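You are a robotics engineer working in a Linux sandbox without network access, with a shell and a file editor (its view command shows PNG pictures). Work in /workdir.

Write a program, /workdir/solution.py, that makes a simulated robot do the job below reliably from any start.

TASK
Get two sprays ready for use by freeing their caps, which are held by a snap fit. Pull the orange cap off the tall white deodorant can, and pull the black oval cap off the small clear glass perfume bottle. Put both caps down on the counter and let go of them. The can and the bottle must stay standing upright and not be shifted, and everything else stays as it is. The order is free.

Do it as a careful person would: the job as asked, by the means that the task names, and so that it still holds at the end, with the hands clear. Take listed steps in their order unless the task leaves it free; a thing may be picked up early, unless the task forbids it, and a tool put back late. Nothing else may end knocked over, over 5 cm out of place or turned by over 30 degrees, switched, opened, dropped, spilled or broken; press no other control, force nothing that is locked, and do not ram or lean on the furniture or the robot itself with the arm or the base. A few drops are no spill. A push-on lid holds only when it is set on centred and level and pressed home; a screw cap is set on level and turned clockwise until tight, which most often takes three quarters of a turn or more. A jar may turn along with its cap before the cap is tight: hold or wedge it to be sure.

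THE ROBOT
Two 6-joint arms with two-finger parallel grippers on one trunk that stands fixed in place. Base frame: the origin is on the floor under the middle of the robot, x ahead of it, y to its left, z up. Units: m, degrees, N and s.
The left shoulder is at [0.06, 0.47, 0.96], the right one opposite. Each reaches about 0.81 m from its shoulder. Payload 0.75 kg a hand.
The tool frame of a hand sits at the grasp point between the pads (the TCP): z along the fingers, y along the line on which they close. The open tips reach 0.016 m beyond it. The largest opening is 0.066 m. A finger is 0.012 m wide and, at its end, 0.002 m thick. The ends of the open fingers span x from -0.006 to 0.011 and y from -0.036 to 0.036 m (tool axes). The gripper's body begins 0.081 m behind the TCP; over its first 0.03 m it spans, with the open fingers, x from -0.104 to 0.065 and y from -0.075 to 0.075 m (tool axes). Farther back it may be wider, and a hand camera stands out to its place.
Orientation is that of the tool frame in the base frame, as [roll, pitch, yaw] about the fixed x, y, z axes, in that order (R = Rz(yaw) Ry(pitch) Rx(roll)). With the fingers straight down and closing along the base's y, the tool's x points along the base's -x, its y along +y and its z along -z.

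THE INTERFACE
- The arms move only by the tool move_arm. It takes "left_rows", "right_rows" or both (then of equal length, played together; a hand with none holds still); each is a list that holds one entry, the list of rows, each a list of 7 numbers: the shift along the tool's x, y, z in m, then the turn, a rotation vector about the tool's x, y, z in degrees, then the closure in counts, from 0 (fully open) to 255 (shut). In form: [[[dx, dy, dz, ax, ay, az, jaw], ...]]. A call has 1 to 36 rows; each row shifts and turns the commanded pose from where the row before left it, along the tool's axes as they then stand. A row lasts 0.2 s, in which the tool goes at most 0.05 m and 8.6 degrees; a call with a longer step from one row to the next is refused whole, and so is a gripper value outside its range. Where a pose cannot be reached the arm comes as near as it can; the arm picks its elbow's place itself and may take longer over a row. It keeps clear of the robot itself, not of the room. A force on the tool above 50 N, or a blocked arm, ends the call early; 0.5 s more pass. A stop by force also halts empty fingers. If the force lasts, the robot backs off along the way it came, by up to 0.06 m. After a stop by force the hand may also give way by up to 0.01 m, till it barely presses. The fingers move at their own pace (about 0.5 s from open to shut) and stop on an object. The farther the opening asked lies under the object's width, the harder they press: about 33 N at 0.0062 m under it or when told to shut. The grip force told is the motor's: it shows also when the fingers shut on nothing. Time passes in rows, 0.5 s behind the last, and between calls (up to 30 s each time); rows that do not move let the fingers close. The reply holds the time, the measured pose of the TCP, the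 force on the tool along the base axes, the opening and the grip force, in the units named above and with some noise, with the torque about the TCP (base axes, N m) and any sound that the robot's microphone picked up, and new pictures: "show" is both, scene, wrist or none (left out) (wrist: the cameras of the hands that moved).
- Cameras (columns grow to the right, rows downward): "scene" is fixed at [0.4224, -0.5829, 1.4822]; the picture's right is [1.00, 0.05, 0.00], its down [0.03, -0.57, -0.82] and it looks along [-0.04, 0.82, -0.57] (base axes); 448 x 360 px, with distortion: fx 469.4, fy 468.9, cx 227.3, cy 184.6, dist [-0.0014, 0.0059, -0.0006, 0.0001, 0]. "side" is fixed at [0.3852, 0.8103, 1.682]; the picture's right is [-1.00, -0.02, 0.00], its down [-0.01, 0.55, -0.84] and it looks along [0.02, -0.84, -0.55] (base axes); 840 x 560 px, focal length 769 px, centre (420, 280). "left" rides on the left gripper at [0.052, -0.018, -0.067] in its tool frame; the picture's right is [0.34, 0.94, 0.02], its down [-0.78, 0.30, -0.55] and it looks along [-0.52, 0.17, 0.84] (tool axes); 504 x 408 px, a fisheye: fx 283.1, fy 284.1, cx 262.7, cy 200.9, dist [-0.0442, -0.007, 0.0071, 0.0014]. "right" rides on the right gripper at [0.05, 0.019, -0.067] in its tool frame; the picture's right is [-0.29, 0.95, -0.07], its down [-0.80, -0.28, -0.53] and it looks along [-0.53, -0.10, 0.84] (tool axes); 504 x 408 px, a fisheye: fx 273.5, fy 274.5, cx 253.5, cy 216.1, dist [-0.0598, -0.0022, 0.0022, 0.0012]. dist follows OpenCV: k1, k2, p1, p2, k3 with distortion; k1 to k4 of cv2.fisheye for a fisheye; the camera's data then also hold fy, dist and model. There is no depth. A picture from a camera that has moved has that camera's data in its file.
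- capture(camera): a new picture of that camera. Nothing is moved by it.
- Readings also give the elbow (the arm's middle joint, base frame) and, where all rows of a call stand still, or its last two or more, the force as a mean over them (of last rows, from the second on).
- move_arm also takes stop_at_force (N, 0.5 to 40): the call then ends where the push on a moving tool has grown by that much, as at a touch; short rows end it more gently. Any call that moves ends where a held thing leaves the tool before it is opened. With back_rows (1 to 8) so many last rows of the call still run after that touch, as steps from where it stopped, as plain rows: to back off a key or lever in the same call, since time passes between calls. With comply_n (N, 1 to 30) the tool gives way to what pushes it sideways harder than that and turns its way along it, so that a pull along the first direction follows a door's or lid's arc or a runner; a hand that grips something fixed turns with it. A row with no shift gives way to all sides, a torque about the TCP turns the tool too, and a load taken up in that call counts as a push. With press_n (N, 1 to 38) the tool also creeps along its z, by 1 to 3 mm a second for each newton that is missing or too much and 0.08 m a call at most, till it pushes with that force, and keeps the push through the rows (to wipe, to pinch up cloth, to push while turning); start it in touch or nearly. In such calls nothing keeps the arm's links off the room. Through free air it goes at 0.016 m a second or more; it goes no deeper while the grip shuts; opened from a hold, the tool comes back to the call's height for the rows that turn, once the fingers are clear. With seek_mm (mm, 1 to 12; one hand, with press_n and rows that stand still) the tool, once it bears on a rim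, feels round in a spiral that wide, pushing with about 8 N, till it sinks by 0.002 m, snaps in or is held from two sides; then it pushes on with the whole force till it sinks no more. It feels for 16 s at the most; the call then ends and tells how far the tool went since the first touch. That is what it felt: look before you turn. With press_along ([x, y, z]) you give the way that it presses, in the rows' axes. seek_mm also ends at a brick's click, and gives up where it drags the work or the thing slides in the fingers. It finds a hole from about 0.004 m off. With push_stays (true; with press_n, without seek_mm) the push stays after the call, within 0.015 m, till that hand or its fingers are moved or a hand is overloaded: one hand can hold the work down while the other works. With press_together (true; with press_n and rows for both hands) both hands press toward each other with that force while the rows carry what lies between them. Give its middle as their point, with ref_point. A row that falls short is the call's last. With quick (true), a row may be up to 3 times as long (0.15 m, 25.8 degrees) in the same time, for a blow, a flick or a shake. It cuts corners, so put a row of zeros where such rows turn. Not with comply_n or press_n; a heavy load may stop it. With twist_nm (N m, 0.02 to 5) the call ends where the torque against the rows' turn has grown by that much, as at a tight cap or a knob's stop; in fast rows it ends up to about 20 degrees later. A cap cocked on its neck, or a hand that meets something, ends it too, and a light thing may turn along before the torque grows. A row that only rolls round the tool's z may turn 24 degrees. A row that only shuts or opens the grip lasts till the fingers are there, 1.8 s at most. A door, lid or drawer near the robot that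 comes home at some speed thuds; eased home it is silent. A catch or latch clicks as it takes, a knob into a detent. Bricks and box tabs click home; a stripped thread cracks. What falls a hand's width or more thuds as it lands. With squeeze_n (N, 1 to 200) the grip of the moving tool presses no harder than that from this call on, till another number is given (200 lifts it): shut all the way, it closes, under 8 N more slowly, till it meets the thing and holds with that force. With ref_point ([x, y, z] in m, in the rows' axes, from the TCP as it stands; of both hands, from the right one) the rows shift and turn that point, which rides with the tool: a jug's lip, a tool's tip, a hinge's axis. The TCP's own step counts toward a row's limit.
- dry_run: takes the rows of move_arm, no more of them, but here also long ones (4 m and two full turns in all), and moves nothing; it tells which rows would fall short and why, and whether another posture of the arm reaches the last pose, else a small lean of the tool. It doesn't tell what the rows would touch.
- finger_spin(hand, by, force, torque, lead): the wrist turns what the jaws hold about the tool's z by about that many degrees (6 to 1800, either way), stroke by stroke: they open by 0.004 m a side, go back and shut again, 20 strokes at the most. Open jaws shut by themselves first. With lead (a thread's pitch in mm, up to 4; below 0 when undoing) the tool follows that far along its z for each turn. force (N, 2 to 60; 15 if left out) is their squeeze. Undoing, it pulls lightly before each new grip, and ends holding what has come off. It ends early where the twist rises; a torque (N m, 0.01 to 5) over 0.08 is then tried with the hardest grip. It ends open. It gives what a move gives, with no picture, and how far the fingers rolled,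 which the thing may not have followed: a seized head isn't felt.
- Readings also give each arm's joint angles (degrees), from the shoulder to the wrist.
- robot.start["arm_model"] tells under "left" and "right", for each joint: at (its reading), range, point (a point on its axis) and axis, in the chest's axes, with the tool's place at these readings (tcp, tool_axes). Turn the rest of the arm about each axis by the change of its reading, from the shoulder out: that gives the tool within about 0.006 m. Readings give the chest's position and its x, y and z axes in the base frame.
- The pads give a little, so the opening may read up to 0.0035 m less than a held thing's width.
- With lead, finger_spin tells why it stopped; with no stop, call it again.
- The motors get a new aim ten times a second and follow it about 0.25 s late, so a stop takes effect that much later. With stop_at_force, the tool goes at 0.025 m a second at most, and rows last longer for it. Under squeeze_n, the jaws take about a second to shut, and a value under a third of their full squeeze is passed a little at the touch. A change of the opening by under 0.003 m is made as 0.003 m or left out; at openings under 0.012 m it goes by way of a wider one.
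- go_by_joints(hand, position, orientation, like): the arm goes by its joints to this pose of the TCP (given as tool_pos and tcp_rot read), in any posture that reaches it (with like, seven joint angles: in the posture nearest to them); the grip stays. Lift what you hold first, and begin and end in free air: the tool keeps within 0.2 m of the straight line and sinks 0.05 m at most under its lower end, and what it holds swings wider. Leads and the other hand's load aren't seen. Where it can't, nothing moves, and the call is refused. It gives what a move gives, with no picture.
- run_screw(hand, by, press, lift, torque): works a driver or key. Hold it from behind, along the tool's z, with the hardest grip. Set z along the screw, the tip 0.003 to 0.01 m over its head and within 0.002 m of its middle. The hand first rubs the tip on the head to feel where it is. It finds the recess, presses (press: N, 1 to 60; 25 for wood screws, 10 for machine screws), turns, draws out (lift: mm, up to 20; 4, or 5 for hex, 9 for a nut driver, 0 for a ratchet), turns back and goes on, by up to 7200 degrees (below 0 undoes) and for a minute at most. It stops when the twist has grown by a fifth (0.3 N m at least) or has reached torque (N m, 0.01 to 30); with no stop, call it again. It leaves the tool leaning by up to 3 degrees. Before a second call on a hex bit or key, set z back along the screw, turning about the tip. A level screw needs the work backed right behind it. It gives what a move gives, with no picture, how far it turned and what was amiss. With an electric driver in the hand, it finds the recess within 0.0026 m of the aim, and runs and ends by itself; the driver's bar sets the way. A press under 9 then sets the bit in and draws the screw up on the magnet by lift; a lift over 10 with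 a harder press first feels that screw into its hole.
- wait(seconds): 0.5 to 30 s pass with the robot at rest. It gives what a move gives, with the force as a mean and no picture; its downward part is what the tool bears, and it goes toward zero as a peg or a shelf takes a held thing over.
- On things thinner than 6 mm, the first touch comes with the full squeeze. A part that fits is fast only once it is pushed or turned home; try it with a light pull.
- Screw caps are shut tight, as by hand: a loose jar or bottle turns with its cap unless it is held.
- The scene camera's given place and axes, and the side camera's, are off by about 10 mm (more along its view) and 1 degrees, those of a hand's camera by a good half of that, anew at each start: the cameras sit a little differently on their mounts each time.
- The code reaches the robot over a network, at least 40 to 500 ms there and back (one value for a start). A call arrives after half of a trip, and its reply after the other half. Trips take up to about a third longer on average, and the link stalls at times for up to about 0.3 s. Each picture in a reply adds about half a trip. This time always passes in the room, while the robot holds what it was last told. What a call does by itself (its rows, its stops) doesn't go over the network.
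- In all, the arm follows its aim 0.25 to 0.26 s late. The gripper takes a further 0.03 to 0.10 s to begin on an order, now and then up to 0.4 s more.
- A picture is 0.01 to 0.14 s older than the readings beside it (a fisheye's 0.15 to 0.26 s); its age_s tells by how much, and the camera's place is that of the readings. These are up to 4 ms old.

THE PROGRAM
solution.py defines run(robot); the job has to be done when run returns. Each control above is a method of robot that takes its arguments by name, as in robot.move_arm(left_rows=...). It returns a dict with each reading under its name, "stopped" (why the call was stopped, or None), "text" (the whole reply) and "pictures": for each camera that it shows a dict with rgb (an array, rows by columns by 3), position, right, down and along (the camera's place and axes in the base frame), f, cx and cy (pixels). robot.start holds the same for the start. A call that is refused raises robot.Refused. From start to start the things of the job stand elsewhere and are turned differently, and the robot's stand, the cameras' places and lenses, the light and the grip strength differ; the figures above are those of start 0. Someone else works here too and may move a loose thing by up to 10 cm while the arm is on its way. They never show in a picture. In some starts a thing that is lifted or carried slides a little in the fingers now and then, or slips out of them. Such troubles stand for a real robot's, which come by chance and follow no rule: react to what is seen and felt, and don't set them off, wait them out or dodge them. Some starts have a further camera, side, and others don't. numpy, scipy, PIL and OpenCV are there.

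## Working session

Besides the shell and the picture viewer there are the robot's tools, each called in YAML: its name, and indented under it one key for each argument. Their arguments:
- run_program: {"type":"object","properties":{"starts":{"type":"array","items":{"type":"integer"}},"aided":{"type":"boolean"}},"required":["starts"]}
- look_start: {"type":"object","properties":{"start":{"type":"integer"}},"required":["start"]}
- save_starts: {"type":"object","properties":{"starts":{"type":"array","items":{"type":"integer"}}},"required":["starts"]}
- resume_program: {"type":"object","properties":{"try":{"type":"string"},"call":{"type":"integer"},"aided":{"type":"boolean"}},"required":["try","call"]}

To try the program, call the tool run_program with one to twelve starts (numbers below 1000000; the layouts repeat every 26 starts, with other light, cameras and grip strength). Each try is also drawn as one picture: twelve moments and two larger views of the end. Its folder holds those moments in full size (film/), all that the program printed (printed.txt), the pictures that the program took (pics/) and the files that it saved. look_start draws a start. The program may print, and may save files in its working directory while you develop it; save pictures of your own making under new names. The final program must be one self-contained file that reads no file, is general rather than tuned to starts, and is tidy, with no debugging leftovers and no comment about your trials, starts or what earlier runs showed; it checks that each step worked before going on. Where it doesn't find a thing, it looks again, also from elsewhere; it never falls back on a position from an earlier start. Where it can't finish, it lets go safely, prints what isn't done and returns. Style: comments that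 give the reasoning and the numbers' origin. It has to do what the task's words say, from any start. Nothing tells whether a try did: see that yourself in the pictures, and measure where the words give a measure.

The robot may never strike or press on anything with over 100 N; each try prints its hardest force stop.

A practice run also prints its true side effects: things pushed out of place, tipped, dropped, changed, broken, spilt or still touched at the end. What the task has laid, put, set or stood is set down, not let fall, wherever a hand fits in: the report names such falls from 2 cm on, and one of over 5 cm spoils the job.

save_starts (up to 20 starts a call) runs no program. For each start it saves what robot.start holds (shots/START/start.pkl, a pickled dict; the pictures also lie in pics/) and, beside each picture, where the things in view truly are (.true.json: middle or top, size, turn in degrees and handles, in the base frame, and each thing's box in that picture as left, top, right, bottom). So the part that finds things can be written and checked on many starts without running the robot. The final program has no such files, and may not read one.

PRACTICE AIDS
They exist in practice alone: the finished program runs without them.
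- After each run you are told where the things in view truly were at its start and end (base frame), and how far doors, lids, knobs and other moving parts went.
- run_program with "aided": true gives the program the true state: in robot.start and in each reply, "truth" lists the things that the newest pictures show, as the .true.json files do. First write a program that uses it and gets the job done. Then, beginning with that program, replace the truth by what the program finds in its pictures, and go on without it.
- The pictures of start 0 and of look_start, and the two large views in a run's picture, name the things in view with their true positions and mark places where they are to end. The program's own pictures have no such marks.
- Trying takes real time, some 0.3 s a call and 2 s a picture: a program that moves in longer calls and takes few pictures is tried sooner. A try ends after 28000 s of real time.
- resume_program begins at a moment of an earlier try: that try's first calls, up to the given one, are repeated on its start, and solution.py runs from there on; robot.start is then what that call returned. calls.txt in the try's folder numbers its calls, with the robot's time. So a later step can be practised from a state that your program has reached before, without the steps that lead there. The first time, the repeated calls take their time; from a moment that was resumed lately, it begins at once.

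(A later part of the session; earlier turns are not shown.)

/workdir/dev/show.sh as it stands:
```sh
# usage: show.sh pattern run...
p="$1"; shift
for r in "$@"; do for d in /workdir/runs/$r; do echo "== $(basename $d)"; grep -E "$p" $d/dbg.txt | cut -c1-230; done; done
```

```bash
cd /workdir/dev && sh show.sh "PULLED|loose|stopped|took.*w 46" '044*' | cut -c1-130
```

```text
== 044_start1055
PULLED perf left r 0.68 pitch 36 ff 18 pop grip 32.0 open 0.0274 0.0271 holder drift [ 0.8 -0.7 -0.4]
loose perfume bottle 2 False [335.  -90.  891.3]
loose perfume bottle 6 False [335.  -90.  891.3]
loose perfume bottle 8 True [ 334.2 -103.3  866. ]
#101 took left head -121 pitch 18 h 0.07 short 0.006 so 0 w 46.0 0.0444 31.8 []
PULLED deod right r 0.61 pitch 60 ff 24 pop grip 26.6 open 0.0359 0.0343 holder drift [ 0.   0.4 -0.1]
loose deodorant can 2 True [ 445.7 -206.2  865.6]
== 044_start2082
PULLED perf right r 0.52 pitch 72 ff 15 pop grip 29.4 open 0.0168 0.0168 holder drift [ 0.6  1.2 -0.2]
loose perfume bottle 2 True [ 503.3 -242.   867.6]
loose perfume bottle 6 True [ 505.4 -243.2  867.5]
#90 took left head 23 pitch 18 h 0.07 short 0.006 so 0 w 46.0 0.0444 28.4 []
PULLED deod right r 0.58 pitch 64 ff 21 pop grip 25.5 open 0.0343 0.0336 holder drift [ 0.2  0.2 -0.9]
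loose deodorant can 2 True [ 394.7 -211.   867.3]
== 044_start2088
PULLED perf left r 0.77 pitch 20 ff 9 pop grip 25.2 open 0.0248 0.0245 holder drift [ 0.2 -0.8 -0.2]
loose perfume bottle 2 True [ 398.8 -189.6  879. ]
loose perfume bottle 6 True [ 398.9 -189.9  878.9]
#88 took right head 131 pitch 18 h 0.07 short 0.006 so 0 w 46.0 0.0445 24.3 []
PULLED deod left r 0.59 pitch 52 ff 21 pop grip 23.9 open 0.0371 0.0367 holder drift [ 1.2 -0.9  0.3]
loose deodorant can 2 True [404.6 122.1 878.2]
== 044_start2089
PULLED perf left r 0.66 pitch 60 ff 12 pop grip 33.3 open 0.0168 0.0168 holder drift [ 0.6 -1.1  0.1]
loose perfume bottle 2 True [382.4  11.7 871.1]
loose perfume bottle 6 True [382.4  13.3 870.9]
#91 took right head 25 pitch 18 h 0.07 short 0.006 so 0 w 46.0 0.0444 31.7 []
PULLED deod left r 0.44 pitch 72 ff 15 pop grip 32.1 open 0.0375 0.0375 holder drift [-0.1 -0.1  0. ]
loose deodorant can 2 False [485. 315. 884.]
loose deodorant can 4 True [490.8 310.5 870.5]
== 044_start2090
PULLED perf right r 0.52 pitch 60 ff 15 pop grip 32.6 open 0.017 0.017 holder drift [1.2 1.2 0. ]
loose perfume bottle 2 True [ 472.8 -251.9  872. ]
loose perfume bottle 6 True [ 474.4 -250.   871.6]
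#92 took left head 4 pitch 18 h 0.07 short 0.006 so 0 w 46.0 0.0445 30.8 []
PULLED deod right r 0.64 pitch 60 ff 21 pop grip 31.6 open 0.0357 0.0355 holder drift [-0.2  0.5 -0.5]
loose deodorant can 2 False [ 380.  -315.   890.2]
loose deodorant can 4 True [ 398.6 -321.4  871.9]
== 044_start9
PULLED perf left r 0.66 pitch 60 ff 24 pop grip 29.8 open 0.0169 0.0169 holder drift [ 1.5 -1.4 -0.4]
loose perfume bottle 2 True [381.   14.3 869.8]
loose perfume bottle 6 True [381.   14.3 869.5]
#93 took right head 25 pitch 18 h 0.07 short 0.006 so 0 w 46.0 0.0443 29.0 []
PULLED deod left r 0.44 pitch 72 ff 21 pop grip 29.1 open 0.037 0.0368 holder drift [ 0.1  0.5 -0.6]
loose deodorant can 2 True [520.  325.8 869.5]
```

```bash
cd /workdir; cat dev/build.sh; wc -l dev/main.py; sed -n 1,420p dev/main.py
```

```text
cd /workdir/dev; if [ "$1" = final ]; then cp main.py ../solution.py; else cat main.py wrap.py $2 > ../solution.py; fi
1352 dev/main.py
"""Pull the snap caps off a deodorant can and a perfume bottle and put them on the counter.

One hand holds the spray where it stands while the other pulls its cap straight up.
The joint readings are off by degrees, which would push a spray over, so every hand
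picture also calibrates its arm: the fingers show where the camera sits, the room's
edges show its tilt, and a cap of known size shows its distance.

Lengths are in m and angles in radians, unless a name or a comment says otherwise.
"""
import itertools
from dataclasses import dataclass, replace
from typing import NamedTuple

import cv2
import numpy as np
from scipy.optimize import least_squares
from scipy.spatial.transform import Rotation

DEG = np.pi / 180
UP = np.array([0.0, 0.0, 1.0])
SIDE = {"left": 1, "right": -1}  # sign of y on that arm's side
OTHER = {"left": "right", "right": "left"}


class Setback(Exception):
    """A step did not work; the text says what was seen or felt."""


# ---------------------------------------------------------------- geometry

def turn(axis, angle):
    """Rotation matrices about the x, y or z axis (0, 1, 2) for an array of angles."""
    i, j = (axis + 1) % 3, (axis + 2) % 3
    m = np.zeros(np.shape(angle) + (3, 3))
    m[..., axis, axis] = 1
    m[..., i, i] = m[..., j, j] = np.cos(angle)
    m[..., j, i] = np.sin(angle)
    m[..., i, j] = -m[..., j, i]
    return m


def rotvec(matrix):
    return Rotation.from_matrix(matrix).as_rotvec()


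def rotmat(vector):
    return Rotation.from_rotvec(vector).as_matrix()


def norm(v):
    return np.linalg.norm(v, axis=-1)


def unit(v):
    return v / (norm(v)[..., None] + 1e-12)


def half_turn(angle):
    """The same angle within +-90 degrees, for things that look alike when turned half round."""
    return (angle + np.pi / 2) % np.pi - np.pi / 2


def grid(*axes):
    return np.stack(np.meshgrid(*axes, indexing="ij"), -1).reshape(-1, len(axes))


def pointing(heading, pitch):
    """Tool axes with the fingers `pitch` below level, closing level, the big housing on top."""
    return turn(2, heading) @ turn(1, pitch + 90 * DEG)


# ---------------------------------------------------------------- the arm

# Link lengths and the upper arm's built-in crook follow from robot.start["arm_model"].
UPPER_ARM, FOREARM, HAND = 0.30585, 0.300, 0.1997
CROOK = 11.23 * DEG
SHOULDER = {h: np.array([0.06, 0.47 * s, 0.96]) for h, s in SIDE.items()}
# Joints: waist, shoulder, elbow, forearm roll, wrist bend, hand roll. Their ranges are cut
# so that elbow and wrist never straighten: there the robot could flip to another posture.
JOINT_MIN = np.array([-120, -60, 17, -160, 9, -160]) * DEG
JOINT_MAX = np.array([120, 69, 150, 160, 123, 160]) * DEG
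# Servo stiffness in N m/rad, from the force read against the lag while pressing.
STIFFNESS = np.array([150, 240, 350, 55, 125, 30])
MOST_STRAIN = 4.8 * DEG  # with its sag, the shoulder would else count as blocked (7 degrees)
OPEN, SHUT, FULL_OPENING = 0, 255, 0.066


def links(q):
    """Elbow, wrist and TCP as seen from the shoulder, and the tool's axes."""
    waist = turn(2, q[..., 0])
    elbow = UPPER_ARM * (waist @ turn(1, q[..., 1] + CROOK - 90 * DEG))[..., 0]
    fore = waist @ turn(1, q[..., 1] + q[..., 2] - 90 * DEG)
    wrist = elbow + FOREARM * fore[..., 0]
    axes = fore @ turn(0, q[..., 3]) @ turn(1, q[..., 4]) @ turn(0, q[..., 5]) @ turn(1, 90 * DEG)
    return elbow, wrist, wrist + HAND * axes[..., 2], axes


def solve_joints(tcp, axes):
    """Joints (elbow up, wrist bend positive) for a TCP seen from the shoulder; NaN if none."""
    wrist = tcp - HAND * axes[..., 2]
    d = norm(wrist)
    with np.errstate(invalid="ignore"):
        rise = np.arccos((UPPER_ARM**2 + d**2 - FOREARM**2) / (2 * UPPER_ARM * d))
        bend = np.arccos((d**2 - UPPER_ARM**2 - FOREARM**2) / (2 * UPPER_ARM * FOREARM))
    waist = np.arctan2(wrist[..., 1], wrist[..., 0])
    shoulder = 90 * DEG - CROOK - rise - np.arcsin(wrist[..., 2] / d)
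    elbow = bend + CROOK
    m = turn(1, 90 * DEG - shoulder - elbow) @ turn(2, -waist) @ axes @ turn(1, -90 * DEG)
    return np.stack([waist, shoulder, elbow, np.arctan2(m[..., 1, 0], -m[..., 2, 0]),
                     np.arccos(m[..., 0, 0].clip(-1, 1)),
                     np.arctan2(m[..., 0, 1], m[..., 0, 2])], -1)


def distance(a, b):
    """How far two postures are apart: by the TCP, or by a joint at 0.25 m a radian."""
    return max(norm(links(a)[2] - links(b)[2]), 0.25 * abs(a - b).max())


def subdivide(waypoints, step):
    """Joint waypoints with so many more between them that none are over `step` apart."""
    return np.vstack([waypoints[0]] + [np.linspace(a, b, int(distance(a, b) / step) + 2)[1:]
                                       for a, b in zip(waypoints, waypoints[1:])])


def in_range(q, slack=0.0):
    return ((q >= JOINT_MIN - slack) & (q <= JOINT_MAX + slack)).all(-1)


def link_rates(q):
    """How elbow, wrist, TCP and tool axes move per radian of each joint (6 x 3 each)."""
    step = 1e-5
    now, then = links(q), links(q + step * np.eye(6))
    shifts = [(b - a) / step for a, b in zip(now[:3], then[:3])]
    return *shifts, rotvec(then[3] @ now[3].T) / step


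def lag(q, direction):
    """How far the joints rest from their command after moving in `direction` (-1, 0, 1 each).

    Sag and friction both grow with the weight on a joint. The figures (degrees, and degrees
    per N m of the arm's lumped masses in kg) were fitted to the readings of free moves.
    """
    elbow, wrist, tcp, _ = link_rates(q)
    weight = -9.81 * (1.1 * elbow + 1.19 * wrist + 0.49 * tcp)[:, 2]
    sag = [0, 0.26, 0, 0, 0, 0] + weight * [0, 0.109, 0.093, 0.56, 0.19, 0]
    friction = [0.16, 0.38, 0, 0.18, 0.11, 0.23] + abs(weight) * [0, 0.077, 0.087, 0, 0.24, 0]
    return (sag - direction * friction) * DEG


# Balls (x, y, z, radius in mm, tool frame) that cover the hand, from the stated spans and
# its outline in the pictures. A finger's y counts from its pad.
FINGER_BALLS = np.array([[3, 1, 11, 6], [-2, 4, -1, 6], [9, 4, -1, 6], [-5, 7, -15, 9],
                         [11, 7, -15, 9], [-8, 11, -33, 13], [14, 11, -33, 13],
                         [-15, 11, -55, 15], [20, 11, -55, 15]]) / 1000
BODY_BALLS = np.array([[x, y, -94, 19] for x in (-8, 10) for y in (-61, -30, 30, 61)]
                      + [[0, 0, -125, 34], [-10, 0, -168, 34], [-78, 0, -122, 30],
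                         [-45, 0, -125, 18]]) / 1000
FINGER_COUNT = 2 * len(FINGER_BALLS)
# Straight edges of an open finger's outline as its own camera sees them (ends in mm, tool
# frame), triangulated from both hands' pictures and scaled to the stated opening.
FINGER_EDGES = np.array([[[-24.3, 39.2, -47.1], [-1.4, 33, 16]], [[-1.4, 33, 16], [8.1, 33, 16]],
                         [[8.1, 35, 16], [15.6, 51.1, -21.2]]]) / 1000
PAD_X = 0.002  # a pad's middle lies this far along the tool's x


# ---------------------------------------------------------------- the sprays

def oval_solid(heights, half_widths, half_depths):
    """Surface points of a stack of ellipses given in mm."""
    a = np.linspace(0, 2 * np.pi, 40, endpoint=False)
    return np.concatenate([np.c_[w * np.cos(a), d * np.sin(a), np.full(len(a), z)]
                           for z, w, d in zip(heights, half_widths, half_depths)]) / 1000


@dataclass(frozen=True, eq=False)
class Spray:
    """A spray's measures. Heights count from the counter; cap outlines are traced from pictures."""
    name: str
    oval: bool  # flat with a black cap, as against round with an orange one
    cap_shape: np.ndarray  # about the cap's middle
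    cap_middle: float
    cap_half_height: float
    radius: float
    bare_top: float  # of the spray button under the cap
    hold_heights: tuple
    pull_heights: tuple
    body_widths: tuple  # across the narrow and the wide way
    cap_widths: tuple


ORANGE_RADII = (18.94, 18.88, 18.0, 16.91, 16.05, 14.73, 12.2, 4.43)
# The orange cap tapers upward, so it is taken as low as keeps the fingertips off the can's rim.
CAN = Spray("deodorant can", False,
            oval_solid((-17.5, -8, 2, 8, 12, 14.5, 16.3, 17.5), ORANGE_RADII, ORANGE_RADII),
            cap_middle=0.1965, cap_half_height=0.0175, radius=0.023, bare_top=0.207,
            hold_heights=(0.07, 0.085, 0.10, 0.12, 0.14), pull_heights=(0.192,),
            body_widths=(0.046, 0.046), cap_widths=(0.037, 0.037))
# The bottle is held just under its shoulders, which keeps the hand's camera off the counter.
BOTTLE = Spray("perfume bottle", True,
               oval_solid((-22.5, -20, -16, -10, -3, 4, 10, 15, 19, 21.5, 22.5),
                          (7.6, 9.44, 12.05, 14.31, 15.35, 15.03, 13.63, 11.28, 8.23, 4.15, 1),
                          (7.7, 8.59, 8.72, 8.77, 8.75, 8.75, 8.78, 8.8, 8.13, 4.52, 0.8)),
               cap_middle=0.078, cap_half_height=0.0225, radius=0.02, bare_top=0.075,
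               hold_heights=(0.027, 0.033, 0.039), pull_heights=(0.079, 0.085),
               body_widths=(0.023, 0.037), cap_widths=(0.0175, 0.030))
SPRAYS = (BOTTLE, CAN)


# ---------------------------------------------------------------- pictures

def sample(image, uv):
    """Bilinear values of a float image at an array of pixel positions."""
    flat = np.asarray(uv, np.float32).reshape(-1, 1, 2)
    most = 32000  # cv2.remap takes no longer maps
    parts = [cv2.remap(image, flat[i:i + most], None, cv2.INTER_LINEAR,
                       borderMode=cv2.BORDER_REPLICATE) for i in range(0, len(flat), most)]
    return np.concatenate(parts).reshape(np.shape(uv)[:-1] + image.shape[2:])


def blur(image, sigma):
    return cv2.GaussianBlur(image.astype(np.float32), (0, 0), sigma)


def find_edges(field, uv, outward, reach):
    """Offset (px) along each normal at which `field` falls most, and that fall over 2 px."""
    t = np.arange(-reach - 1, reach + 1.01, 0.5)
    profile = sample(field, uv[:, None] + t[:, None] * outward[:, None])
    fall, t = profile[:, :-4] - profile[:, 4:], t[2:-2]
    k = (fall * np.exp(-0.5 * (t / reach) ** 2))[:, 1:-1].argmax(1) + 1
    before, peak, after = (fall[np.arange(len(k)), k + i] for i in (-1, 0, 1))
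    between = 0.25 * (after - before) / np.maximum(2 * peak - before - after, 1e-6)
    return t[k] + between.clip(-0.5, 0.5), peak


class View:
    """A picture, its camera, and how much each pixel looks like either cap."""

    def __init__(self, picture):
        self.position = np.array(picture["position"], float)
        axes = np.array([picture[k] for k in ("right", "down", "along")], float).T
        self.axes = rotmat(rotvec(axes))
        self.focal = np.array([picture["f"], picture.get("fy", picture["f"])])
        self.centre = np.array([picture["cx"], picture["cy"]])
        self.fisheye = picture.get("model") == "fisheye"
        self.dist = list(picture.get("dist", []))[:4 if self.fisheye else 2]
        self.hand = self.joints = None
        rgb = np.asarray(picture["rgb"], np.float32)
        self.gray = rgb @ np.float32([0.299, 0.587, 0.114])
        # Counter and tiles are the bright part of any picture, so they serve as white.
        white = np.percentile(self.gray, 85)
        bright = self.gray > 0.7 * white
        self.light = self.gray / white
        self.colour = blur(rgb, 0.7) / np.median(rgb[bright] / self.light[bright, None], 0)
        # The orange cap is 0.3 to 0.4 redder than green (log ratio; the 0.12 calms dark
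        # pixels). The black cap has a quarter of white's brightness.
        redness = np.log((self.colour[..., 0] + 0.12) / (self.colour[..., 1] + 0.12))
        self.likeness = {CAN: (redness / 0.3).clip(0, 1.2),
                         BOTTLE: ((0.8 - self.light) / 0.55).clip(0, 1.1)}
        self.hidden = np.pad(np.zeros_like(self.gray)[3:-3, 3:-3], 3, constant_values=1)

    def distort(self, t):
        return t * (1 + sum(k * t ** (2 * i + 2) for i, k in enumerate(self.dist)))

    def pixels(self, local):
        """Pixels of points given in the camera's own axes."""
        r, z = norm(local[..., :2]), local[..., 2]
        t = np.arctan2(r, z) if self.fisheye else (r / np.maximum(z, 1e-6)).clip(0, 1.5)
        return unit(local[..., :2]) * self.distort(t)[..., None] * self.focal + self.centre

    def project(self, points):
        return self.pixels((points - self.position) @ self.axes)

    def rays(self, uv):
        """Unit directions in the base frame through these pixels."""
        xy = (uv - self.centre) / self.focal
        t = r = norm(xy)[..., None] + 1e-9
        for _ in range(6):
            t = t * r / self.distort(t)
        angle = t if self.fisheye else np.arctan(t)
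        return np.concatenate([unit(xy) * np.sin(angle), np.cos(angle)], -1) @ self.axes.T

    def hide(self, points):
        """Mark what lies behind the convex body with these corners as unseen."""
        hull = cv2.convexHull(self.project(points).round().astype(np.int32))
        cv2.fillConvexPoly(self.hidden, hull, 1)

    def hide_balls(self, middles, radii):
        a = np.linspace(0, 2 * np.pi, 12, endpoint=False)[:, None]
        for middle, radius in zip(middles, radii):
            ray = unit(middle - self.position)
            if ray @ self.axes[:, 2] > 0.2:  # no camera sees farther to the side
                level, upward = across(ray)
                self.hide(middle + radius * (level * np.cos(a) + upward * np.sin(a)))

    def shows(self, points):
        return sample(self.hidden, self.project(points)) < 0.5


def fit_mount(view, tcp, axes):
    """Place and axes of a hand's camera in the tool frame, from the open fingers' outline.

    Also gives the share of that outline that was met.
    """
    place, facing = axes.T @ (view.position - tcp), axes.T @ view.axes
    points, along = np.array([(a + t * (b - a), side * 0.01 * (b - a)) for side in (1, -1)
                              for (a, b), n in zip(FINGER_EDGES * [1, side, 1], (14, 5, 12))
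                              for t in np.linspace(0, 1, n + 2)[1:-1]]).transpose(1, 0, 2)

    def pixels(x, p=points):
        return view.pixels((p - place - x[:3]) @ facing @ rotmat(x[3:]))

    def misses(x, edge, weight):
        return np.r_[((pixels(x) - edge) * outward).sum(1) * weight / 0.3, x / spread]

    spread = np.repeat([0.005, 0.5 * DEG], 3)  # the stated error of the camera's data
    x = np.zeros(6)
    outward = unit(pixels(x, points + along) - pixels(x))[:, ::-1] * [1, -1]
    dark = -np.minimum(view.light, 0.6)
    shifts = grid(*[np.linspace(-0.015, 0.015, 16)] * 3)
    uv, soft = pixels(x, points - shifts[:, None]), blur(dark, 3)
    contrast = sample(soft, uv - 4 * outward) - sample(soft, uv + 4 * outward)
    x[:3] = shifts[contrast.mean(1).argmax()]
    for reach in (10, 5, 3, 3):
        offset, fall = find_edges(dark, pixels(x), outward, reach)
        edge, weight = pixels(x) + offset[:, None] * outward, (fall / 0.1).clip(0, 1)
        x = least_squares(misses, x, x_scale=spread, loss="soft_l1", f_scale=2,
                          args=(edge, weight)).x
    return place + x[:3], facing @ rotmat(x[3:]), (weight * (abs(offset) < 0.7)).mean()


def fit_room(view):
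    """The turn that lines a view up with the room's tiles and edges, and its covariance."""
    log = np.log(view.gray + 10)
    crisp = (128 + 400 * (log - blur(log, 4))).clip(0, 255).astype(np.uint8)  # tile joints are faint
    ends = cv2.createLineSegmentDetector().detect(crisp)[0].reshape(-1, 2, 2)
    near_robot = cv2.dilate(np.float32(blur(view.light, 2) < 0.43), np.ones((21, 21)))
    ends = ends[(norm(ends[:, 0] - ends[:, 1]) > 12) & (sample(near_robot, ends.mean(1)) < 0.5)]
    # A line along a room axis spans, with the camera, a plane that contains that axis.
    rays = view.rays(ends)
    planes = np.cross(rays[:, 0], rays[:, 1])
    length, planes = norm(planes), unit(planes)
    lever = np.sqrt(1 - unit(rays.sum(1)) ** 2).clip(0.25)
    noise = np.hypot(0.4 / (length * view.focal[0]), 0.006)
    tilts = np.arange(-9, 9.1, 1.5) * DEG
    turns = rotmat(grid(tilts, tilts, np.arange(-15, 15.1, 1.5) * DEG))
    miss = (abs(planes @ turns.transpose(0, 2, 1)) / lever).min(-1) / np.hypot(noise, 0.015)
    best = turns[(np.exp(-miss**2 / 2) @ length).argmax()]
    for _ in range(15):
        turned = planes @ best.T
        axis = np.eye(3)[(abs(turned) / lever).argmin(1)]
        scale = (lever * axis).sum(1) * noise
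        miss, rate = (turned * axis).sum(1) / scale, np.cross(turned, axis) / scale[:, None]
        weight = 1 / (1 + (miss / 2) ** 2) ** 2
        information = rate.T @ (weight[:, None] * rate) + 100 * np.eye(3)
        best = rotmat(-np.linalg.solve(information, rate.T @ (weight * miss))) @ best
    return best, np.linalg.inv(information)


@dataclass
class Sighting:
    view: View
    middle: np.ndarray
    yaw: float
    covariance: np.ndarray  # of x, y, z and yaw
    match: float  # share of the outline met: 0.8 to 1 for a cap in clear view


def across(ray):
    """Level and upward directions at right angles to a line of sight."""
    level = unit(np.cross(ray, UP))
    return level, np.cross(level, ray)


def cap_guesses(view, spray, low, high, count):
    """Places in the box low..high where a blob of the cap's colour, size and outline shows."""
    field = blur(view.likeness[spray], 0.8)
    nearest = max(0.06, norm(view.position - view.position.clip(low, high)))
    farthest = norm(np.maximum(abs(view.position - low), abs(view.position - high)))
    places = [np.empty((0, 3))]
    for depth in np.exp(np.arange(np.log(nearest), np.log(farthest) + 0.08, 0.08)):
        step = max(1, 0.003 * view.focal[0] / depth)
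        uv = grid(*[np.arange(0, n, step) for n in field.shape[::-1]]).astype(int)
        rays = view.rays(uv[(field * (1 - view.hidden))[uv[:, 1], uv[:, 0]] > 0.55])
        to_height = ((low[2] + high[2]) / 2 - view.position[2]) / rays[:, 2:]
        points = view.position + rays * to_height.clip(depth / 1.04, depth * 1.04)
        places.append(points[((points > low) & (points < high)).all(1)])
    places = np.concatenate(places)
    if not len(places):
        return []
    level, upward = across(unit(places - view.position)[:, None])
    a = np.linspace(0, 2 * np.pi, 16, endpoint=False)[:, None]
    spokes = unit(level * np.cos(a) + 0.6 * upward * np.sin(a))
    # Neither cap reaches 29 mm from its middle, which rules out the inside of bigger things.
    apart = (sample(field, view.project(places[:, None] + 0.029 * spokes)) < 0.5).mean(1) > 0.35
    if not apart.any():
        return []
    places, spokes = places[apart], spokes[apart].astype(np.float32)
    pixel = norm(places - view.position) / view.focal[0]
    gap = np.maximum(0.0028, 1.3 * pixel)[:, None, None] * spokes
    score = np.zeros(len(places))
    for yaw in np.arange(4 if spray.oval else 1) * 45 * DEG:
        shape = np.float32(spray.cap_shape[::3] @ turn(2, yaw).T)
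        rim = places[:, None] + shape[(spokes @ shape.T).argmax(-1)]
        contrast = sample(field, view.project(rim - gap)) - sample(field, view.project(rim + gap))
        score = np.maximum(score, contrast.clip(-0.1, 0.7).mean(1))
    guesses, uv = [], view.project(places)
    while len(guesses) < count and score.max() > 0.2:
        k = score.argmax()
        guesses.append(places[k])
        score[norm(uv - uv[k]) * pixel[k] < 0.015] = 0
    return guesses


def cap_outline(view, shape, middle):
    """48 points of `shape` evenly along its outline, their pixels and outward normals."""
    ray, points = unit(middle - view.position), shape + middle - view.position
    flat = points @ np.array(across(ray)).T / (points @ ray)[:, None]
    hull = cv2.convexHull(np.float32(1000 * flat), returnPoints=False)[:, 0]
    hull = np.r_[hull, hull[0]]
    way = np.r_[0, np.cumsum(norm(np.diff(flat[hull], axis=0)))]
```

```bash
cd /workdir; sed -n 420,860p dev/main.py
```

```text
    way = np.r_[0, np.cumsum(norm(np.diff(flat[hull], axis=0)))]
    even = np.linspace(0, way[-1], 48, endpoint=False)
    rim = np.stack([np.interp(even, way, column) for column in shape[hull].T], 1)
    uv = view.project(rim + middle)
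    normal = unit(np.roll(uv, -1, 0) - np.roll(uv, 1, 0))[:, ::-1] * [1, -1]
    return rim, uv, normal * np.sign(((uv - uv.mean(0)) * normal).sum())


def fit_cap(view, spray, middle, yaw, height):
    """Move the upright cap's outline onto the edges in the picture."""
    x, expected = np.r_[middle, yaw], np.r_[middle[:2], height, yaw]
    prior = 1 / np.array([0.1, 0.1, 0.015, 0.7]) ** 2
    scale = view.focal[0] / norm(middle - view.position)  # px per m
    for reach in np.maximum(2, scale * np.array([5, 4, 3, 2, 2, 1.5, 1.5, 1.5]) / 1000):
        rim, uv, outward = cap_outline(view, spray.cap_shape @ turn(2, x[3]).T, x[:3])
        seen = view.shows(1.1 * rim + x[:3])
        if not spray.oval:
            # From below, the can's rim hides the cap's foot: it juts out by up to 13 mm.
            ray = x[:3] - spray.cap_half_height * UP - view.position
            seen &= rim[:, 2] + spray.cap_half_height >= 0.013 * ray[2] / norm(ray[:2])
        offset, fall = find_edges(view.likeness[spray], uv, outward, reach)
        sharp = (fall / 0.25).clip(0, 1) * seen
        moves = [*np.eye(3), np.cross(UP, rim) * spray.oval]
        rate = np.stack([((view.project(rim + x[:3] + 1e-4 * m) - uv) * outward).sum(1) / 1e-4
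                         for m in moves], 1)
        weight = (sharp / 0.7 / (1 + (offset / (0.3 * reach)) ** 2)) ** 2
        information = rate.T @ (weight[:, None] * rate) + np.diag(prior)
        step = np.linalg.solve(information, rate.T @ (weight * offset) + prior * (expected - x))
        x += step / max(1, norm(step[:3]) / 0.015, abs(step[3]) / 0.3)
    met = sharp * np.exp(-0.5 * (offset / max(0.5, 0.0005 * scale)) ** 2)
    return Sighting(view, x[:3], x[3], np.linalg.inv(information),
                    met.sum() / max(seen.sum(), 0.6 * len(seen)))


def find_caps(view, spray, middle, span, count):
    """Sightings of the cap within `span` of `middle`, the best first."""
    found = []
    for guess in cap_guesses(view, spray, middle - span, middle + span, count):
        fits = [fit_cap(view, spray, guess, yaw, middle[2])
                for yaw in np.arange(6 if spray.oval else 1) * 30 * DEG]
        found.append(max(fits, key=lambda s: s.match))
    found = [s for s in found if (abs(s.middle - middle) < span).all()]
    return sorted(found, key=lambda s: -s.match)


# ---------------------------------------------------------------- what is known

class World:
    """A Kalman filter over the arms' errors and the sprays' places, and the room they leave."""

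    OFFSETS = {"left": slice(0, 6), "right": slice(6, 12)}  # true less read joint angles
    BASE = {"left": slice(12, 15), "right": slice(15, 18)}  # true less stated shoulder
    PLACE = {CAN: slice(18, 21), BOTTLE: slice(21, 24)}  # x, y, yaw of the wide way
    COUNTER, ROOM_YAW = 24, 25
    CELL = 0.005
    MAP_X, MAP_Y = np.arange(0.2, 0.85, CELL), np.arange(-0.6, 0.6, CELL)

    def __init__(self):
        self.x = np.zeros(26)
        spread = np.zeros(26)
        for hand in SIDE:
            # Of the stated 2 to 6 degrees, most lies in the two roll joints.
            spread[self.OFFSETS[hand]] = np.array([1.1, 0.5, 0.6, 4, 1.2, 2.5]) * DEG
            spread[self.BASE[hand]] = 0.004
        # The usual height of a vanity top, as a wide first guess for the search.
        self.x[self.COUNTER], spread[self.COUNTER] = 0.86, 0.03
        spread[self.ROOM_YAW] = 10 * DEG
        self.covariance = np.diag(spread**2)
        self.mount = {}  # hand: camera's place and axes in the tool frame, and their quality
        self.located = set()
        self.bare = set()  # sprays whose cap is off
        self.laid = {}  # spray: where its cap lies
        self.free = self.to_clutter = None  # distance maps of the counter

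    @property
    def counter(self):
        return self.x[self.COUNTER]

    def foot(self, spray):
        return np.r_[self.x[self.PLACE[spray]][:2], self.counter]

    def yaw(self, spray):
        return self.x[self.PLACE[spray]][2]

    def shoulder(self, hand):
        return SHOULDER[hand] + self.x[self.BASE[hand]]

    def heading(self, hand, point):
        """Direction from an arm's shoulder to a point, seen from above."""
        d = point - self.shoulder(hand)
        return np.arctan2(d[..., 1], d[..., 0])

    def tool(self, hand, q, x=None):
        """True TCP and tool axes at the joint readings q."""
        x = self.x if x is None else x
        _, _, tcp, axes = links(q + x[self.OFFSETS[hand]])
        return tcp + SHOULDER[hand] + x[self.BASE[hand]], axes

    def joints(self, hand, tcp, axes):
        """Joint readings that truly put the tool there."""
        return solve_joints(tcp - self.shoulder(hand), axes) - self.x[self.OFFSETS[hand]]

    def camera(self, view, x=None):
        tcp, axes = self.tool(view.hand, view.joints, x)
        place, facing, _ = self.mount[view.hand]
        return tcp + axes @ place, axes @ facing

    def update(self, miss, noise):
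        """Take in that miss(x) is zero within `noise`, unless that is five sigmas off."""
        now = miss(self.x)
        rate = np.stack([(miss(self.x + 1e-6 * e) - now) / 1e-6 for e in np.eye(len(self.x))], 1)
        inverse = np.linalg.inv(rate @ self.covariance @ rate.T + noise)
        if now @ inverse @ now > 25:
            return False
        gain = self.covariance @ rate.T @ inverse
        self.x = self.x - gain @ now
        self.covariance = self.covariance - gain @ rate @ self.covariance
        self.covariance = (self.covariance + self.covariance.T) / 2
        return True

    def see_room(self, view):
        """Correct the arm's errors by the room's edges in a hand picture."""
        # Play and flex add about 0.1 degrees and half a millimetre from pose to pose.
        for part, drift in ((self.OFFSETS[view.hand], 0.05 * DEG), (self.BASE[view.hand], 0.0005)):
            self.covariance[part, part] += np.eye(part.stop - part.start) * drift**2
        view.position, view.axes = self.camera(view)
        to_room, noise = fit_room(view)
        seen = to_room @ view.axes
        self.update(lambda x: rotvec(turn(2, x[self.ROOM_YAW]) @ self.camera(view, x)[1] @ seen.T),
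                    4 * noise + np.diag(np.array([0.35, 0.35, 1]) * DEG) ** 2)
        view.position, view.axes = self.camera(view)

    def see_cap(self, spray, sighting):
        """Take in a hand camera's sighting; False if the spray cannot be where it was."""
        view = sighting.view
        line = sighting.middle - view.position

        def miss(x):
            position, axes = self.camera(view, x)
            change = axes @ view.axes.T
            *xy, yaw = x[self.PLACE[spray]]
            return np.r_[position + change @ line - [*xy, x[self.COUNTER] + spray.cap_middle],
                         half_turn(sighting.yaw + rotvec(change)[2] - yaw) * spray.oval]

        # Beyond the fit's own scatter: 0.3 degrees in bearing, 2 degrees in yaw, and half a
        # pixel in size, which makes 9 % in range for each metre of it.
        # An oval's outline fits its mirror image too, so a yaw that is far off counts little.
        yaw_noise = np.hypot(2 * DEG, miss(self.x)[3])
        noise = sighting.covariance + np.diag([0.005 * norm(line)] * 3 + [yaw_noise]) ** 2
        noise[:3, :3] += (0.09 * norm(line)) ** 2 * np.outer(line, line)
        return self.update(miss, noise / min(1, sighting.match / 0.85) ** 6)

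    def relocate(self, spray, sightings):
        """Forget where the spray was, and start anew from these sightings."""
        part, yaws = self.PLACE[spray], np.array([s.yaw for s in sightings])
        self.x[part] = *sightings[0].middle[:2], min(yaws, key=lambda y: abs(half_turn(yaws - y)).sum())
        self.covariance[part, :] = self.covariance[:, part] = 0
        self.covariance[part, part] = np.diag([0.05, 0.05, 5 * DEG]) ** 2
        self.located.add(spray)
        for sighting in sightings:
            self.see_cap(spray, sighting)

    def map_counter(self, views):
        """Find the bare counter: what looks plain and pale from more than one side."""
        cells = grid(self.MAP_X, self.MAP_Y, [self.counter]).reshape(len(self.MAP_X), -1, 3)
        to_spray = np.min([norm(cells - self.foot(s)) for s in self.located], 0)
        plain_votes, seen_votes = np.zeros((2,) + to_spray.shape)
        for view in views:
            seen = view.shows(cells)
            if (seen & (to_spray < 0.15)).sum() < 200:
                continue
            colour = np.log(sample(view.colour, view.project(cells)) + 0.05)
            colour -= np.percentile(colour[seen & (to_spray < 0.15)], 65, axis=0)
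            light = colour.mean(-1)
            edge = cv2.morphologyEx(light, cv2.MORPH_GRADIENT, np.ones((3, 3)))
            plain_votes += seen & (np.ptp(colour, axis=-1) < 0.12) & (light > -0.3) & (edge < 0.2)
            seen_votes += seen
        plain = (plain_votes >= np.maximum(2, 0.3 * seen_votes)) | (to_spray < 0.035)
        # Things lie behind the sprays; what isn't counter in front of them is the floor.
        behind = cells[..., 0] > min(self.foot(s)[0] for s in self.located)
        self.free, self.to_clutter = (self.CELL * cv2.distanceTransform(np.uint8(m), cv2.DIST_L2, 5)
                                      for m in (plain, plain | ~behind))

    def find_loose_cap(self, spray, views):
        """Look for the cap's colour, from two sides, on counter that was bare; True if it shows."""
        cells = grid(self.MAP_X, self.MAP_Y, [self.counter + 0.009])  # inside a cap, however it lies
        # A cap that was set down may have toppled; one that slipped may have rolled.
        start, reach = (self.laid[spray], 0.07) if spray in self.laid else (self.foot(spray), 0.25)
        cells = cells[(self.free.ravel() > 0.01) & (norm(cells - start) < reach)
                      & np.all([norm(cells - self.foot(s)) > 0.035 for s in self.located], 0)]
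        views = [view for view in views if view.hand]  # the fixed cameras are too far off
        if not len(cells):
            return False
        seen = np.array([view.shows(cells) for view in views])
        like = seen & [sample(view.likeness[spray], view.project(cells)) > 0.6 for view in views]
        cells = cells[like.sum(0) >= np.maximum(2, 0.7 * seen.sum(0))]
        together = norm(cells[:, None] - cells) < 0.02
        if not len(cells) or together.sum(1).max() < 5:  # half of the slim cap's foot
            return False
        self.laid[spray] = cells[together[together.sum(1).argmax()]].mean(0)
        return True

    def on_map(self, values, points):
        cell = (points[..., [1, 0]] - [self.MAP_Y[0], self.MAP_X[0]]) / self.CELL
        return sample(values, cell)

    def balls(self, hand, q, opening=FULL_OPENING, carrying=False):
        """Middles and radii of balls that cover the arm, the fingers first."""
        place, facing, _ = self.mount[hand]
        camera = np.r_[place - 0.008 * facing[:, 2], 0.013]  # a 16 mm cube behind its lens
        local = np.vstack([FINGER_BALLS, FINGER_BALLS * [1, -1, 1, 1], BODY_BALLS, camera]
                          + [[0, 0, 0, 0.025]] * carrying)
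        elbow, wrist, tcp, axes = links(q + self.x[self.OFFSETS[hand]])
        spread = np.asarray(opening)[..., None] / 2 * axes[..., 1]
        elbow, wrist, tcp, spread = (p[..., None, :] for p in (elbow, wrist, tcp, spread))
        forearm = wrist + np.linspace(0, 1, 11)[:, None] * (elbow - wrist)
        middles = np.concatenate([tcp + local[:, :3] @ axes.swapaxes(-1, -2), forearm], -2)
        middles[..., :FINGER_COUNT, :] += np.repeat([[1], [-1]], len(FINGER_BALLS), 0) * spread
        return middles + self.shoulder(hand), np.r_[local[:, 3], [0.03] * 9, 0.045, 0.05]

    def to_post(self, middles, radii, foot, radius, top):
        """Distance from each ball to an upright cylinder on the counter."""
        aside = norm(middles[..., :2] - foot[:2]) - radius
        return np.hypot(aside.clip(0), (middles[..., 2] - self.counter - top).clip(0)) - radii

    def to_spray(self, middles, radii, spray, wider=0.0):
        top = spray.bare_top if spray in self.bare else spray.cap_middle + spray.cap_half_height
        return self.to_post(middles, radii, self.foot(spray), spray.radius + wider, top)

    def gap(self, middles, radii, target=None):
        """Least distance from the balls to any thing; the fingers may straddle `target`."""
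        gaps = [np.ones(middles.shape[:-1])]
        for spray in self.located:
            gaps.append(self.to_spray(middles, radii, spray))
            if spray is target:
                gaps[-1][..., :FINGER_COUNT] = 1
        gaps += [self.to_post(middles, radii, spot, 0.03, 0.045) for spot in self.laid.values()]
        return np.min(gaps, 0).min(-1)

    def headroom(self, middles, radii):
        """Least height of the balls over the counter, and least distance to what lies on it."""
        height = middles[..., 2] - self.counter
        aside = 1.0 if self.to_clutter is None else self.on_map(self.to_clutter, middles)
        over = np.maximum(height - 0.045, 0)  # the brushes and the sponge are lower than that
        return (height - radii).min(-1), (np.hypot(aside, over) - radii).min(-1)


def ball_gap(a, b):
    """Least distance between two sets of balls."""
    (p, p_radii), (q, q_radii) = a, b
    square = (p**2).sum(-1)[..., None] + (q**2).sum(-1)[..., None, :] - 2 * p @ q.swapaxes(-1, -2)
    return (np.sqrt(abs(square)) - p_radii[:, None] - q_radii).min((-1, -2))


def crowding(gap, ample, least):
    """A cost that is 0 for an ample gap, 1 at the least one, and endless below that."""
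    return np.where(gap >= least, (np.maximum(ample - gap, 0) / (ample - least)) ** 2, np.inf)


# ---------------------------------------------------------------- planning

class Standoff(NamedTuple):
    """Where a hand waits, with the cap in view, before it goes in."""
    back: float
    rise: float
    dip: float  # how much steeper it points
    play: float = 0.007  # between each finger and the spray on the way in: thrice the aim's error
    wide_open: bool = True  # while it looks


# Steeper standoffs keep the wrist of a stretched arm bent. Those from above, and at last the
# narrow ones, serve where the other spray leaves no room behind or beside the hand.
STANDOFFS = (Standoff(0.06, 0, 0), Standoff(0.06, 0, 12 * DEG), Standoff(0.06, 0, 24 * DEG),
             Standoff(0.03, 0.03, 0), Standoff(0.03, 0.03, 12 * DEG), Standoff(0.012, 0.04, 6 * DEG),
             Standoff(0.06, 0, 0, 0.003, False), Standoff(0.04, 0.02, 0, 0.003, False))
NEAR = 0.7  # share of the way out to the standoff at which the hand has its last look
LIFT = 0.04  # how far the pulling hand rises with the cap


@dataclass
class Grip:
    """How a hand takes a spray. The numbers may be arrays, to weigh many grips at once."""
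    hand: str
    spray: Spray
    pulling: bool  # takes the cap, as against the body
    standoff: Standoff
    heading: float  # from the bottle's wide way; for the can, from the base's x
    pitch: float
    height: float
    short: float  # how far toward the fingertips the spray's axis lies

    @property
    def width(self):
        narrow, wide = self.spray.cap_widths if self.pulling else self.spray.body_widths
        return np.hypot(narrow * np.cos(self.heading), wide * np.sin(self.heading))

    def opening(self, looking=False):
        narrow = self.width + 2 * self.standoff.play
        return np.maximum(narrow, FULL_OPENING * (looking & self.standoff.wide_open))

    def joints(self, world, out=0.0):
        """Joint readings at the grip, or a share `out` of the way to the standoff."""
        back, rise, dip = self.standoff[:3]
        if not self.spray.oval:
            # From lower down, the can's rim would hide the cap.
            rise = np.maximum(rise, self.spray.cap_middle - 0.0075 - self.height)
        axes = pointing(self.heading + world.yaw(self.spray) * self.spray.oval, self.pitch + out * dip)
        tcp = (world.foot(self.spray) + np.multiply.outer(self.height + out * rise, UP)
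               - PAD_X * axes[..., 0] - np.asarray(self.short + out * back)[..., None] * axes[..., 2])
        return world.joints(self.hand, tcp, axes)

    def balls(self, world):
        return world.balls(self.hand, self.joints(world), self.width)


def raised(q, height):
    """The joints q with the shoulder alone turned so far that the TCP rises by `height`."""
    return q - np.multiply.outer(height / norm(links(q)[2][..., :2]), np.eye(6)[1])


def grip_costs(world, grips):
    """What speaks against each grip and its way in: tight gaps, straight joints, a poor hold."""
    shares = np.array([1, NEAR, 0.5, 0.3, 0.15, 0])
    way = np.stack([grips.joints(world, out) for out in shares], 1)
    way = np.concatenate([way, raised(way[:, -1:], LIFT * grips.pulling)], 1)
    usable = in_range(way).all(1) & (abs(np.diff(way, axis=1)).max((1, 2)) < 35 * DEG)
    cost = np.where(usable, 3 * (grips.short / 0.01).clip(0) ** 2, np.inf)
    if not usable.any():
        return cost
    way = way[usable]
    opening = grips.opening(np.r_[shares, 0][:, None] >= NEAR).T[usable]
    middles, radii = world.balls(grips.hand, way, opening)
    over_counter, to_clutter = (g.min(1) for g in world.headroom(middles, radii))
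    cost[usable] += (8 * crowding(world.gap(middles, radii, grips.spray).min(1), 0.035, 0)
                     + 3 * crowding(over_counter, 0.02, 0.006)
                     + 4 * crowding(to_clutter, 0.015, -0.03)
                     + crowding(way[..., 4].min(1), 25 * DEG, 0)
                     + crowding(way[..., 2].min(1), 35 * DEG, CROOK) + 0.1 * abs(way[:, -1, 3]))
    askew = grips.spray.oval * np.sin(grips.heading) ** 2  # flat things sit best by their faces
    if grips.pulling:
        # A steep hand can stand the cap up afterwards. The black cap's edges taper upward.
        high = grips.height - min(grips.spray.pull_heights)
        return cost + crowding(grips.pitch, 44 * DEG, -10 * DEG) + (1 + 60 * high) * (1 + 3 * askew)
    return cost + 0.5 * askew + 5 * grips.height


def pair_cost(balls, other_balls):
    return 6 * crowding(ball_gap(balls, other_balls), 0.022, 0.003)


def shorts(spray, pulling):
    """Depths of grip to choose from; the pads reach from -4 to 16 mm."""
    if spray.oval:
        return [0, 0.004, 0.007, 0.01, 0.014]
    # Any deeper, the puller's tips would pinch the can, and the can would roll off the holder's pads.
    return [0.009] if pulling else [0.006, 0.01, 0.014]


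def good_grips(world, spray, hand, pulling, count=800):
    """The cheapest grips of one hand: their costs, the grips, and the arm's balls at each."""
    radial = world.heading(hand, world.foot(spray)) - world.yaw(spray) * spray.oval
    if spray.oval and not pulling:
        headings = np.arange(4) * 90 * DEG  # square to the glass, or the grip would turn it
    else:
        headings = radial + np.sinh(np.linspace(-2, 2, 61)) * 22 * DEG  # finest straight ahead
    pitches = np.arange(-4, 73, 4) if pulling else np.arange(0, 45, 2 if spray.oval else 6)
    table = grid(headings, pitches * DEG, spray.pull_heights if pulling else spray.hold_heights,
                 shorts(spray, pulling))
    costs = np.array([grip_costs(world, Grip(hand, spray, pulling, standoff, *table.T)) + 0.2 * rank
                      for rank, standoff in enumerate(STANDOFFS)])
    best = [k for k in np.argsort(costs.min(0))[:count] if np.isfinite(costs[:, k].min())]
    return (costs.min(0)[best],
            [Grip(hand, spray, pulling, STANDOFFS[costs[:, k].argmin()], *table[k]) for k in best],
            Grip(hand, spray, pulling, STANDOFFS[0], *table[best].T).balls(world))


def plan_grips(world, spray):
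    """The best pair of a holding and a pulling grip."""
    least, best = np.inf, None
    for hand in SIDE:
        hold_costs, holds, (middles, radii) = good_grips(world, spray, hand, False)
        if not holds:
            continue
        pull_costs, pulls, pull_balls = good_grips(world, spray, OTHER[hand], True)
        for cost, hold, hold_middles in zip(hold_costs, holds, middles):
            if not pulls or cost + pull_costs[0] >= least:
                break
            total = cost + pull_costs + pair_cost(pull_balls, (hold_middles, radii))
            if total.min() < least:
                least, best = total.min(), (hold, pulls[total.argmin()])
    if best is None:
        raise Setback(f"the two hands cannot both get at the {spray.name} where it stands")
    return best


def refine(world, grip, partner):
    """The best grip in nearly the same posture, now that the spray's place is known better."""
    leeway = np.arange(-4, 5) * DEG * (grip.pulling or not grip.spray.oval)
    headings, depths = grid(grip.heading + leeway, shorts(grip.spray, grip.pulling)).T
    grips = replace(grip, heading=headings, short=depths)
    cost = grip_costs(world, grips) + pair_cost(grips.balls(world), partner.balls(world))
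    k = cost.argmin()
    return replace(grip, heading=headings[k], short=depths[k]) if cost[k] < np.inf else grip


def clearance(world, balls, other_arm):
    """Least distance from an arm's balls to anything, with a bonus where heights alone count."""
    over_counter, to_clutter = world.headroom(*balls)
    to_wall = (0.70 - balls[0][..., 0] - balls[1]).min(-1)  # tall things stand along the wall
    return np.min([world.gap(*balls), ball_gap(balls, other_arm), over_counter + 0.01,
                   to_clutter + 0.02, to_wall], 0)


def plan_route(world, hand, start, goal, other_arm, opening):
    """Joint waypoints from start to goal that keep clear of the things and the other arm.

    Either end may first be raised, drawn in or swung aside; the cheapest such way wins.
    """
    def room(q):
        return clearance(world, world.balls(hand, q, opening), other_arm)

    def cost(a, b):
        near = crowding(room(subdivide([a, b], 0.01)), 0.06, least)
        return distance(a, b) * (1 + 20 * near.mean()) if np.isfinite(near).all() else np.inf

    least = min(0.02, room(np.array([start, goal])).min() - 0.003)
    detours = np.array([[swing, -rise - fold, 1.6 * fold, 0, 0, 0] for swing, rise, fold
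                        in grid([0, -3, 3, -10, 10], [0, 6, 14, 28], [0, 10, 25])]) * DEG
    firsts, lasts = ([(cost(end, end + d), end + d) for d in detours
                      if not d.any() or in_range(end + d, 4 * DEG)] for end in (start, goal))
    pairs = sorted(((a + b, distance(p, q), p, q) for (a, p), (b, q)
                    in itertools.product(firsts, lasts)), key=lambda pair: pair[0] + pair[1])
    best, route = np.inf, None
    for ends, shortest, p, q in pairs:
        if ends + shortest >= best:
            break
        total = ends + cost(p, q)
        if total < best:
            best, route = total, [p, q, goal]
    if route is None:
        raise Setback(f"the {hand} arm has no clear way")
```

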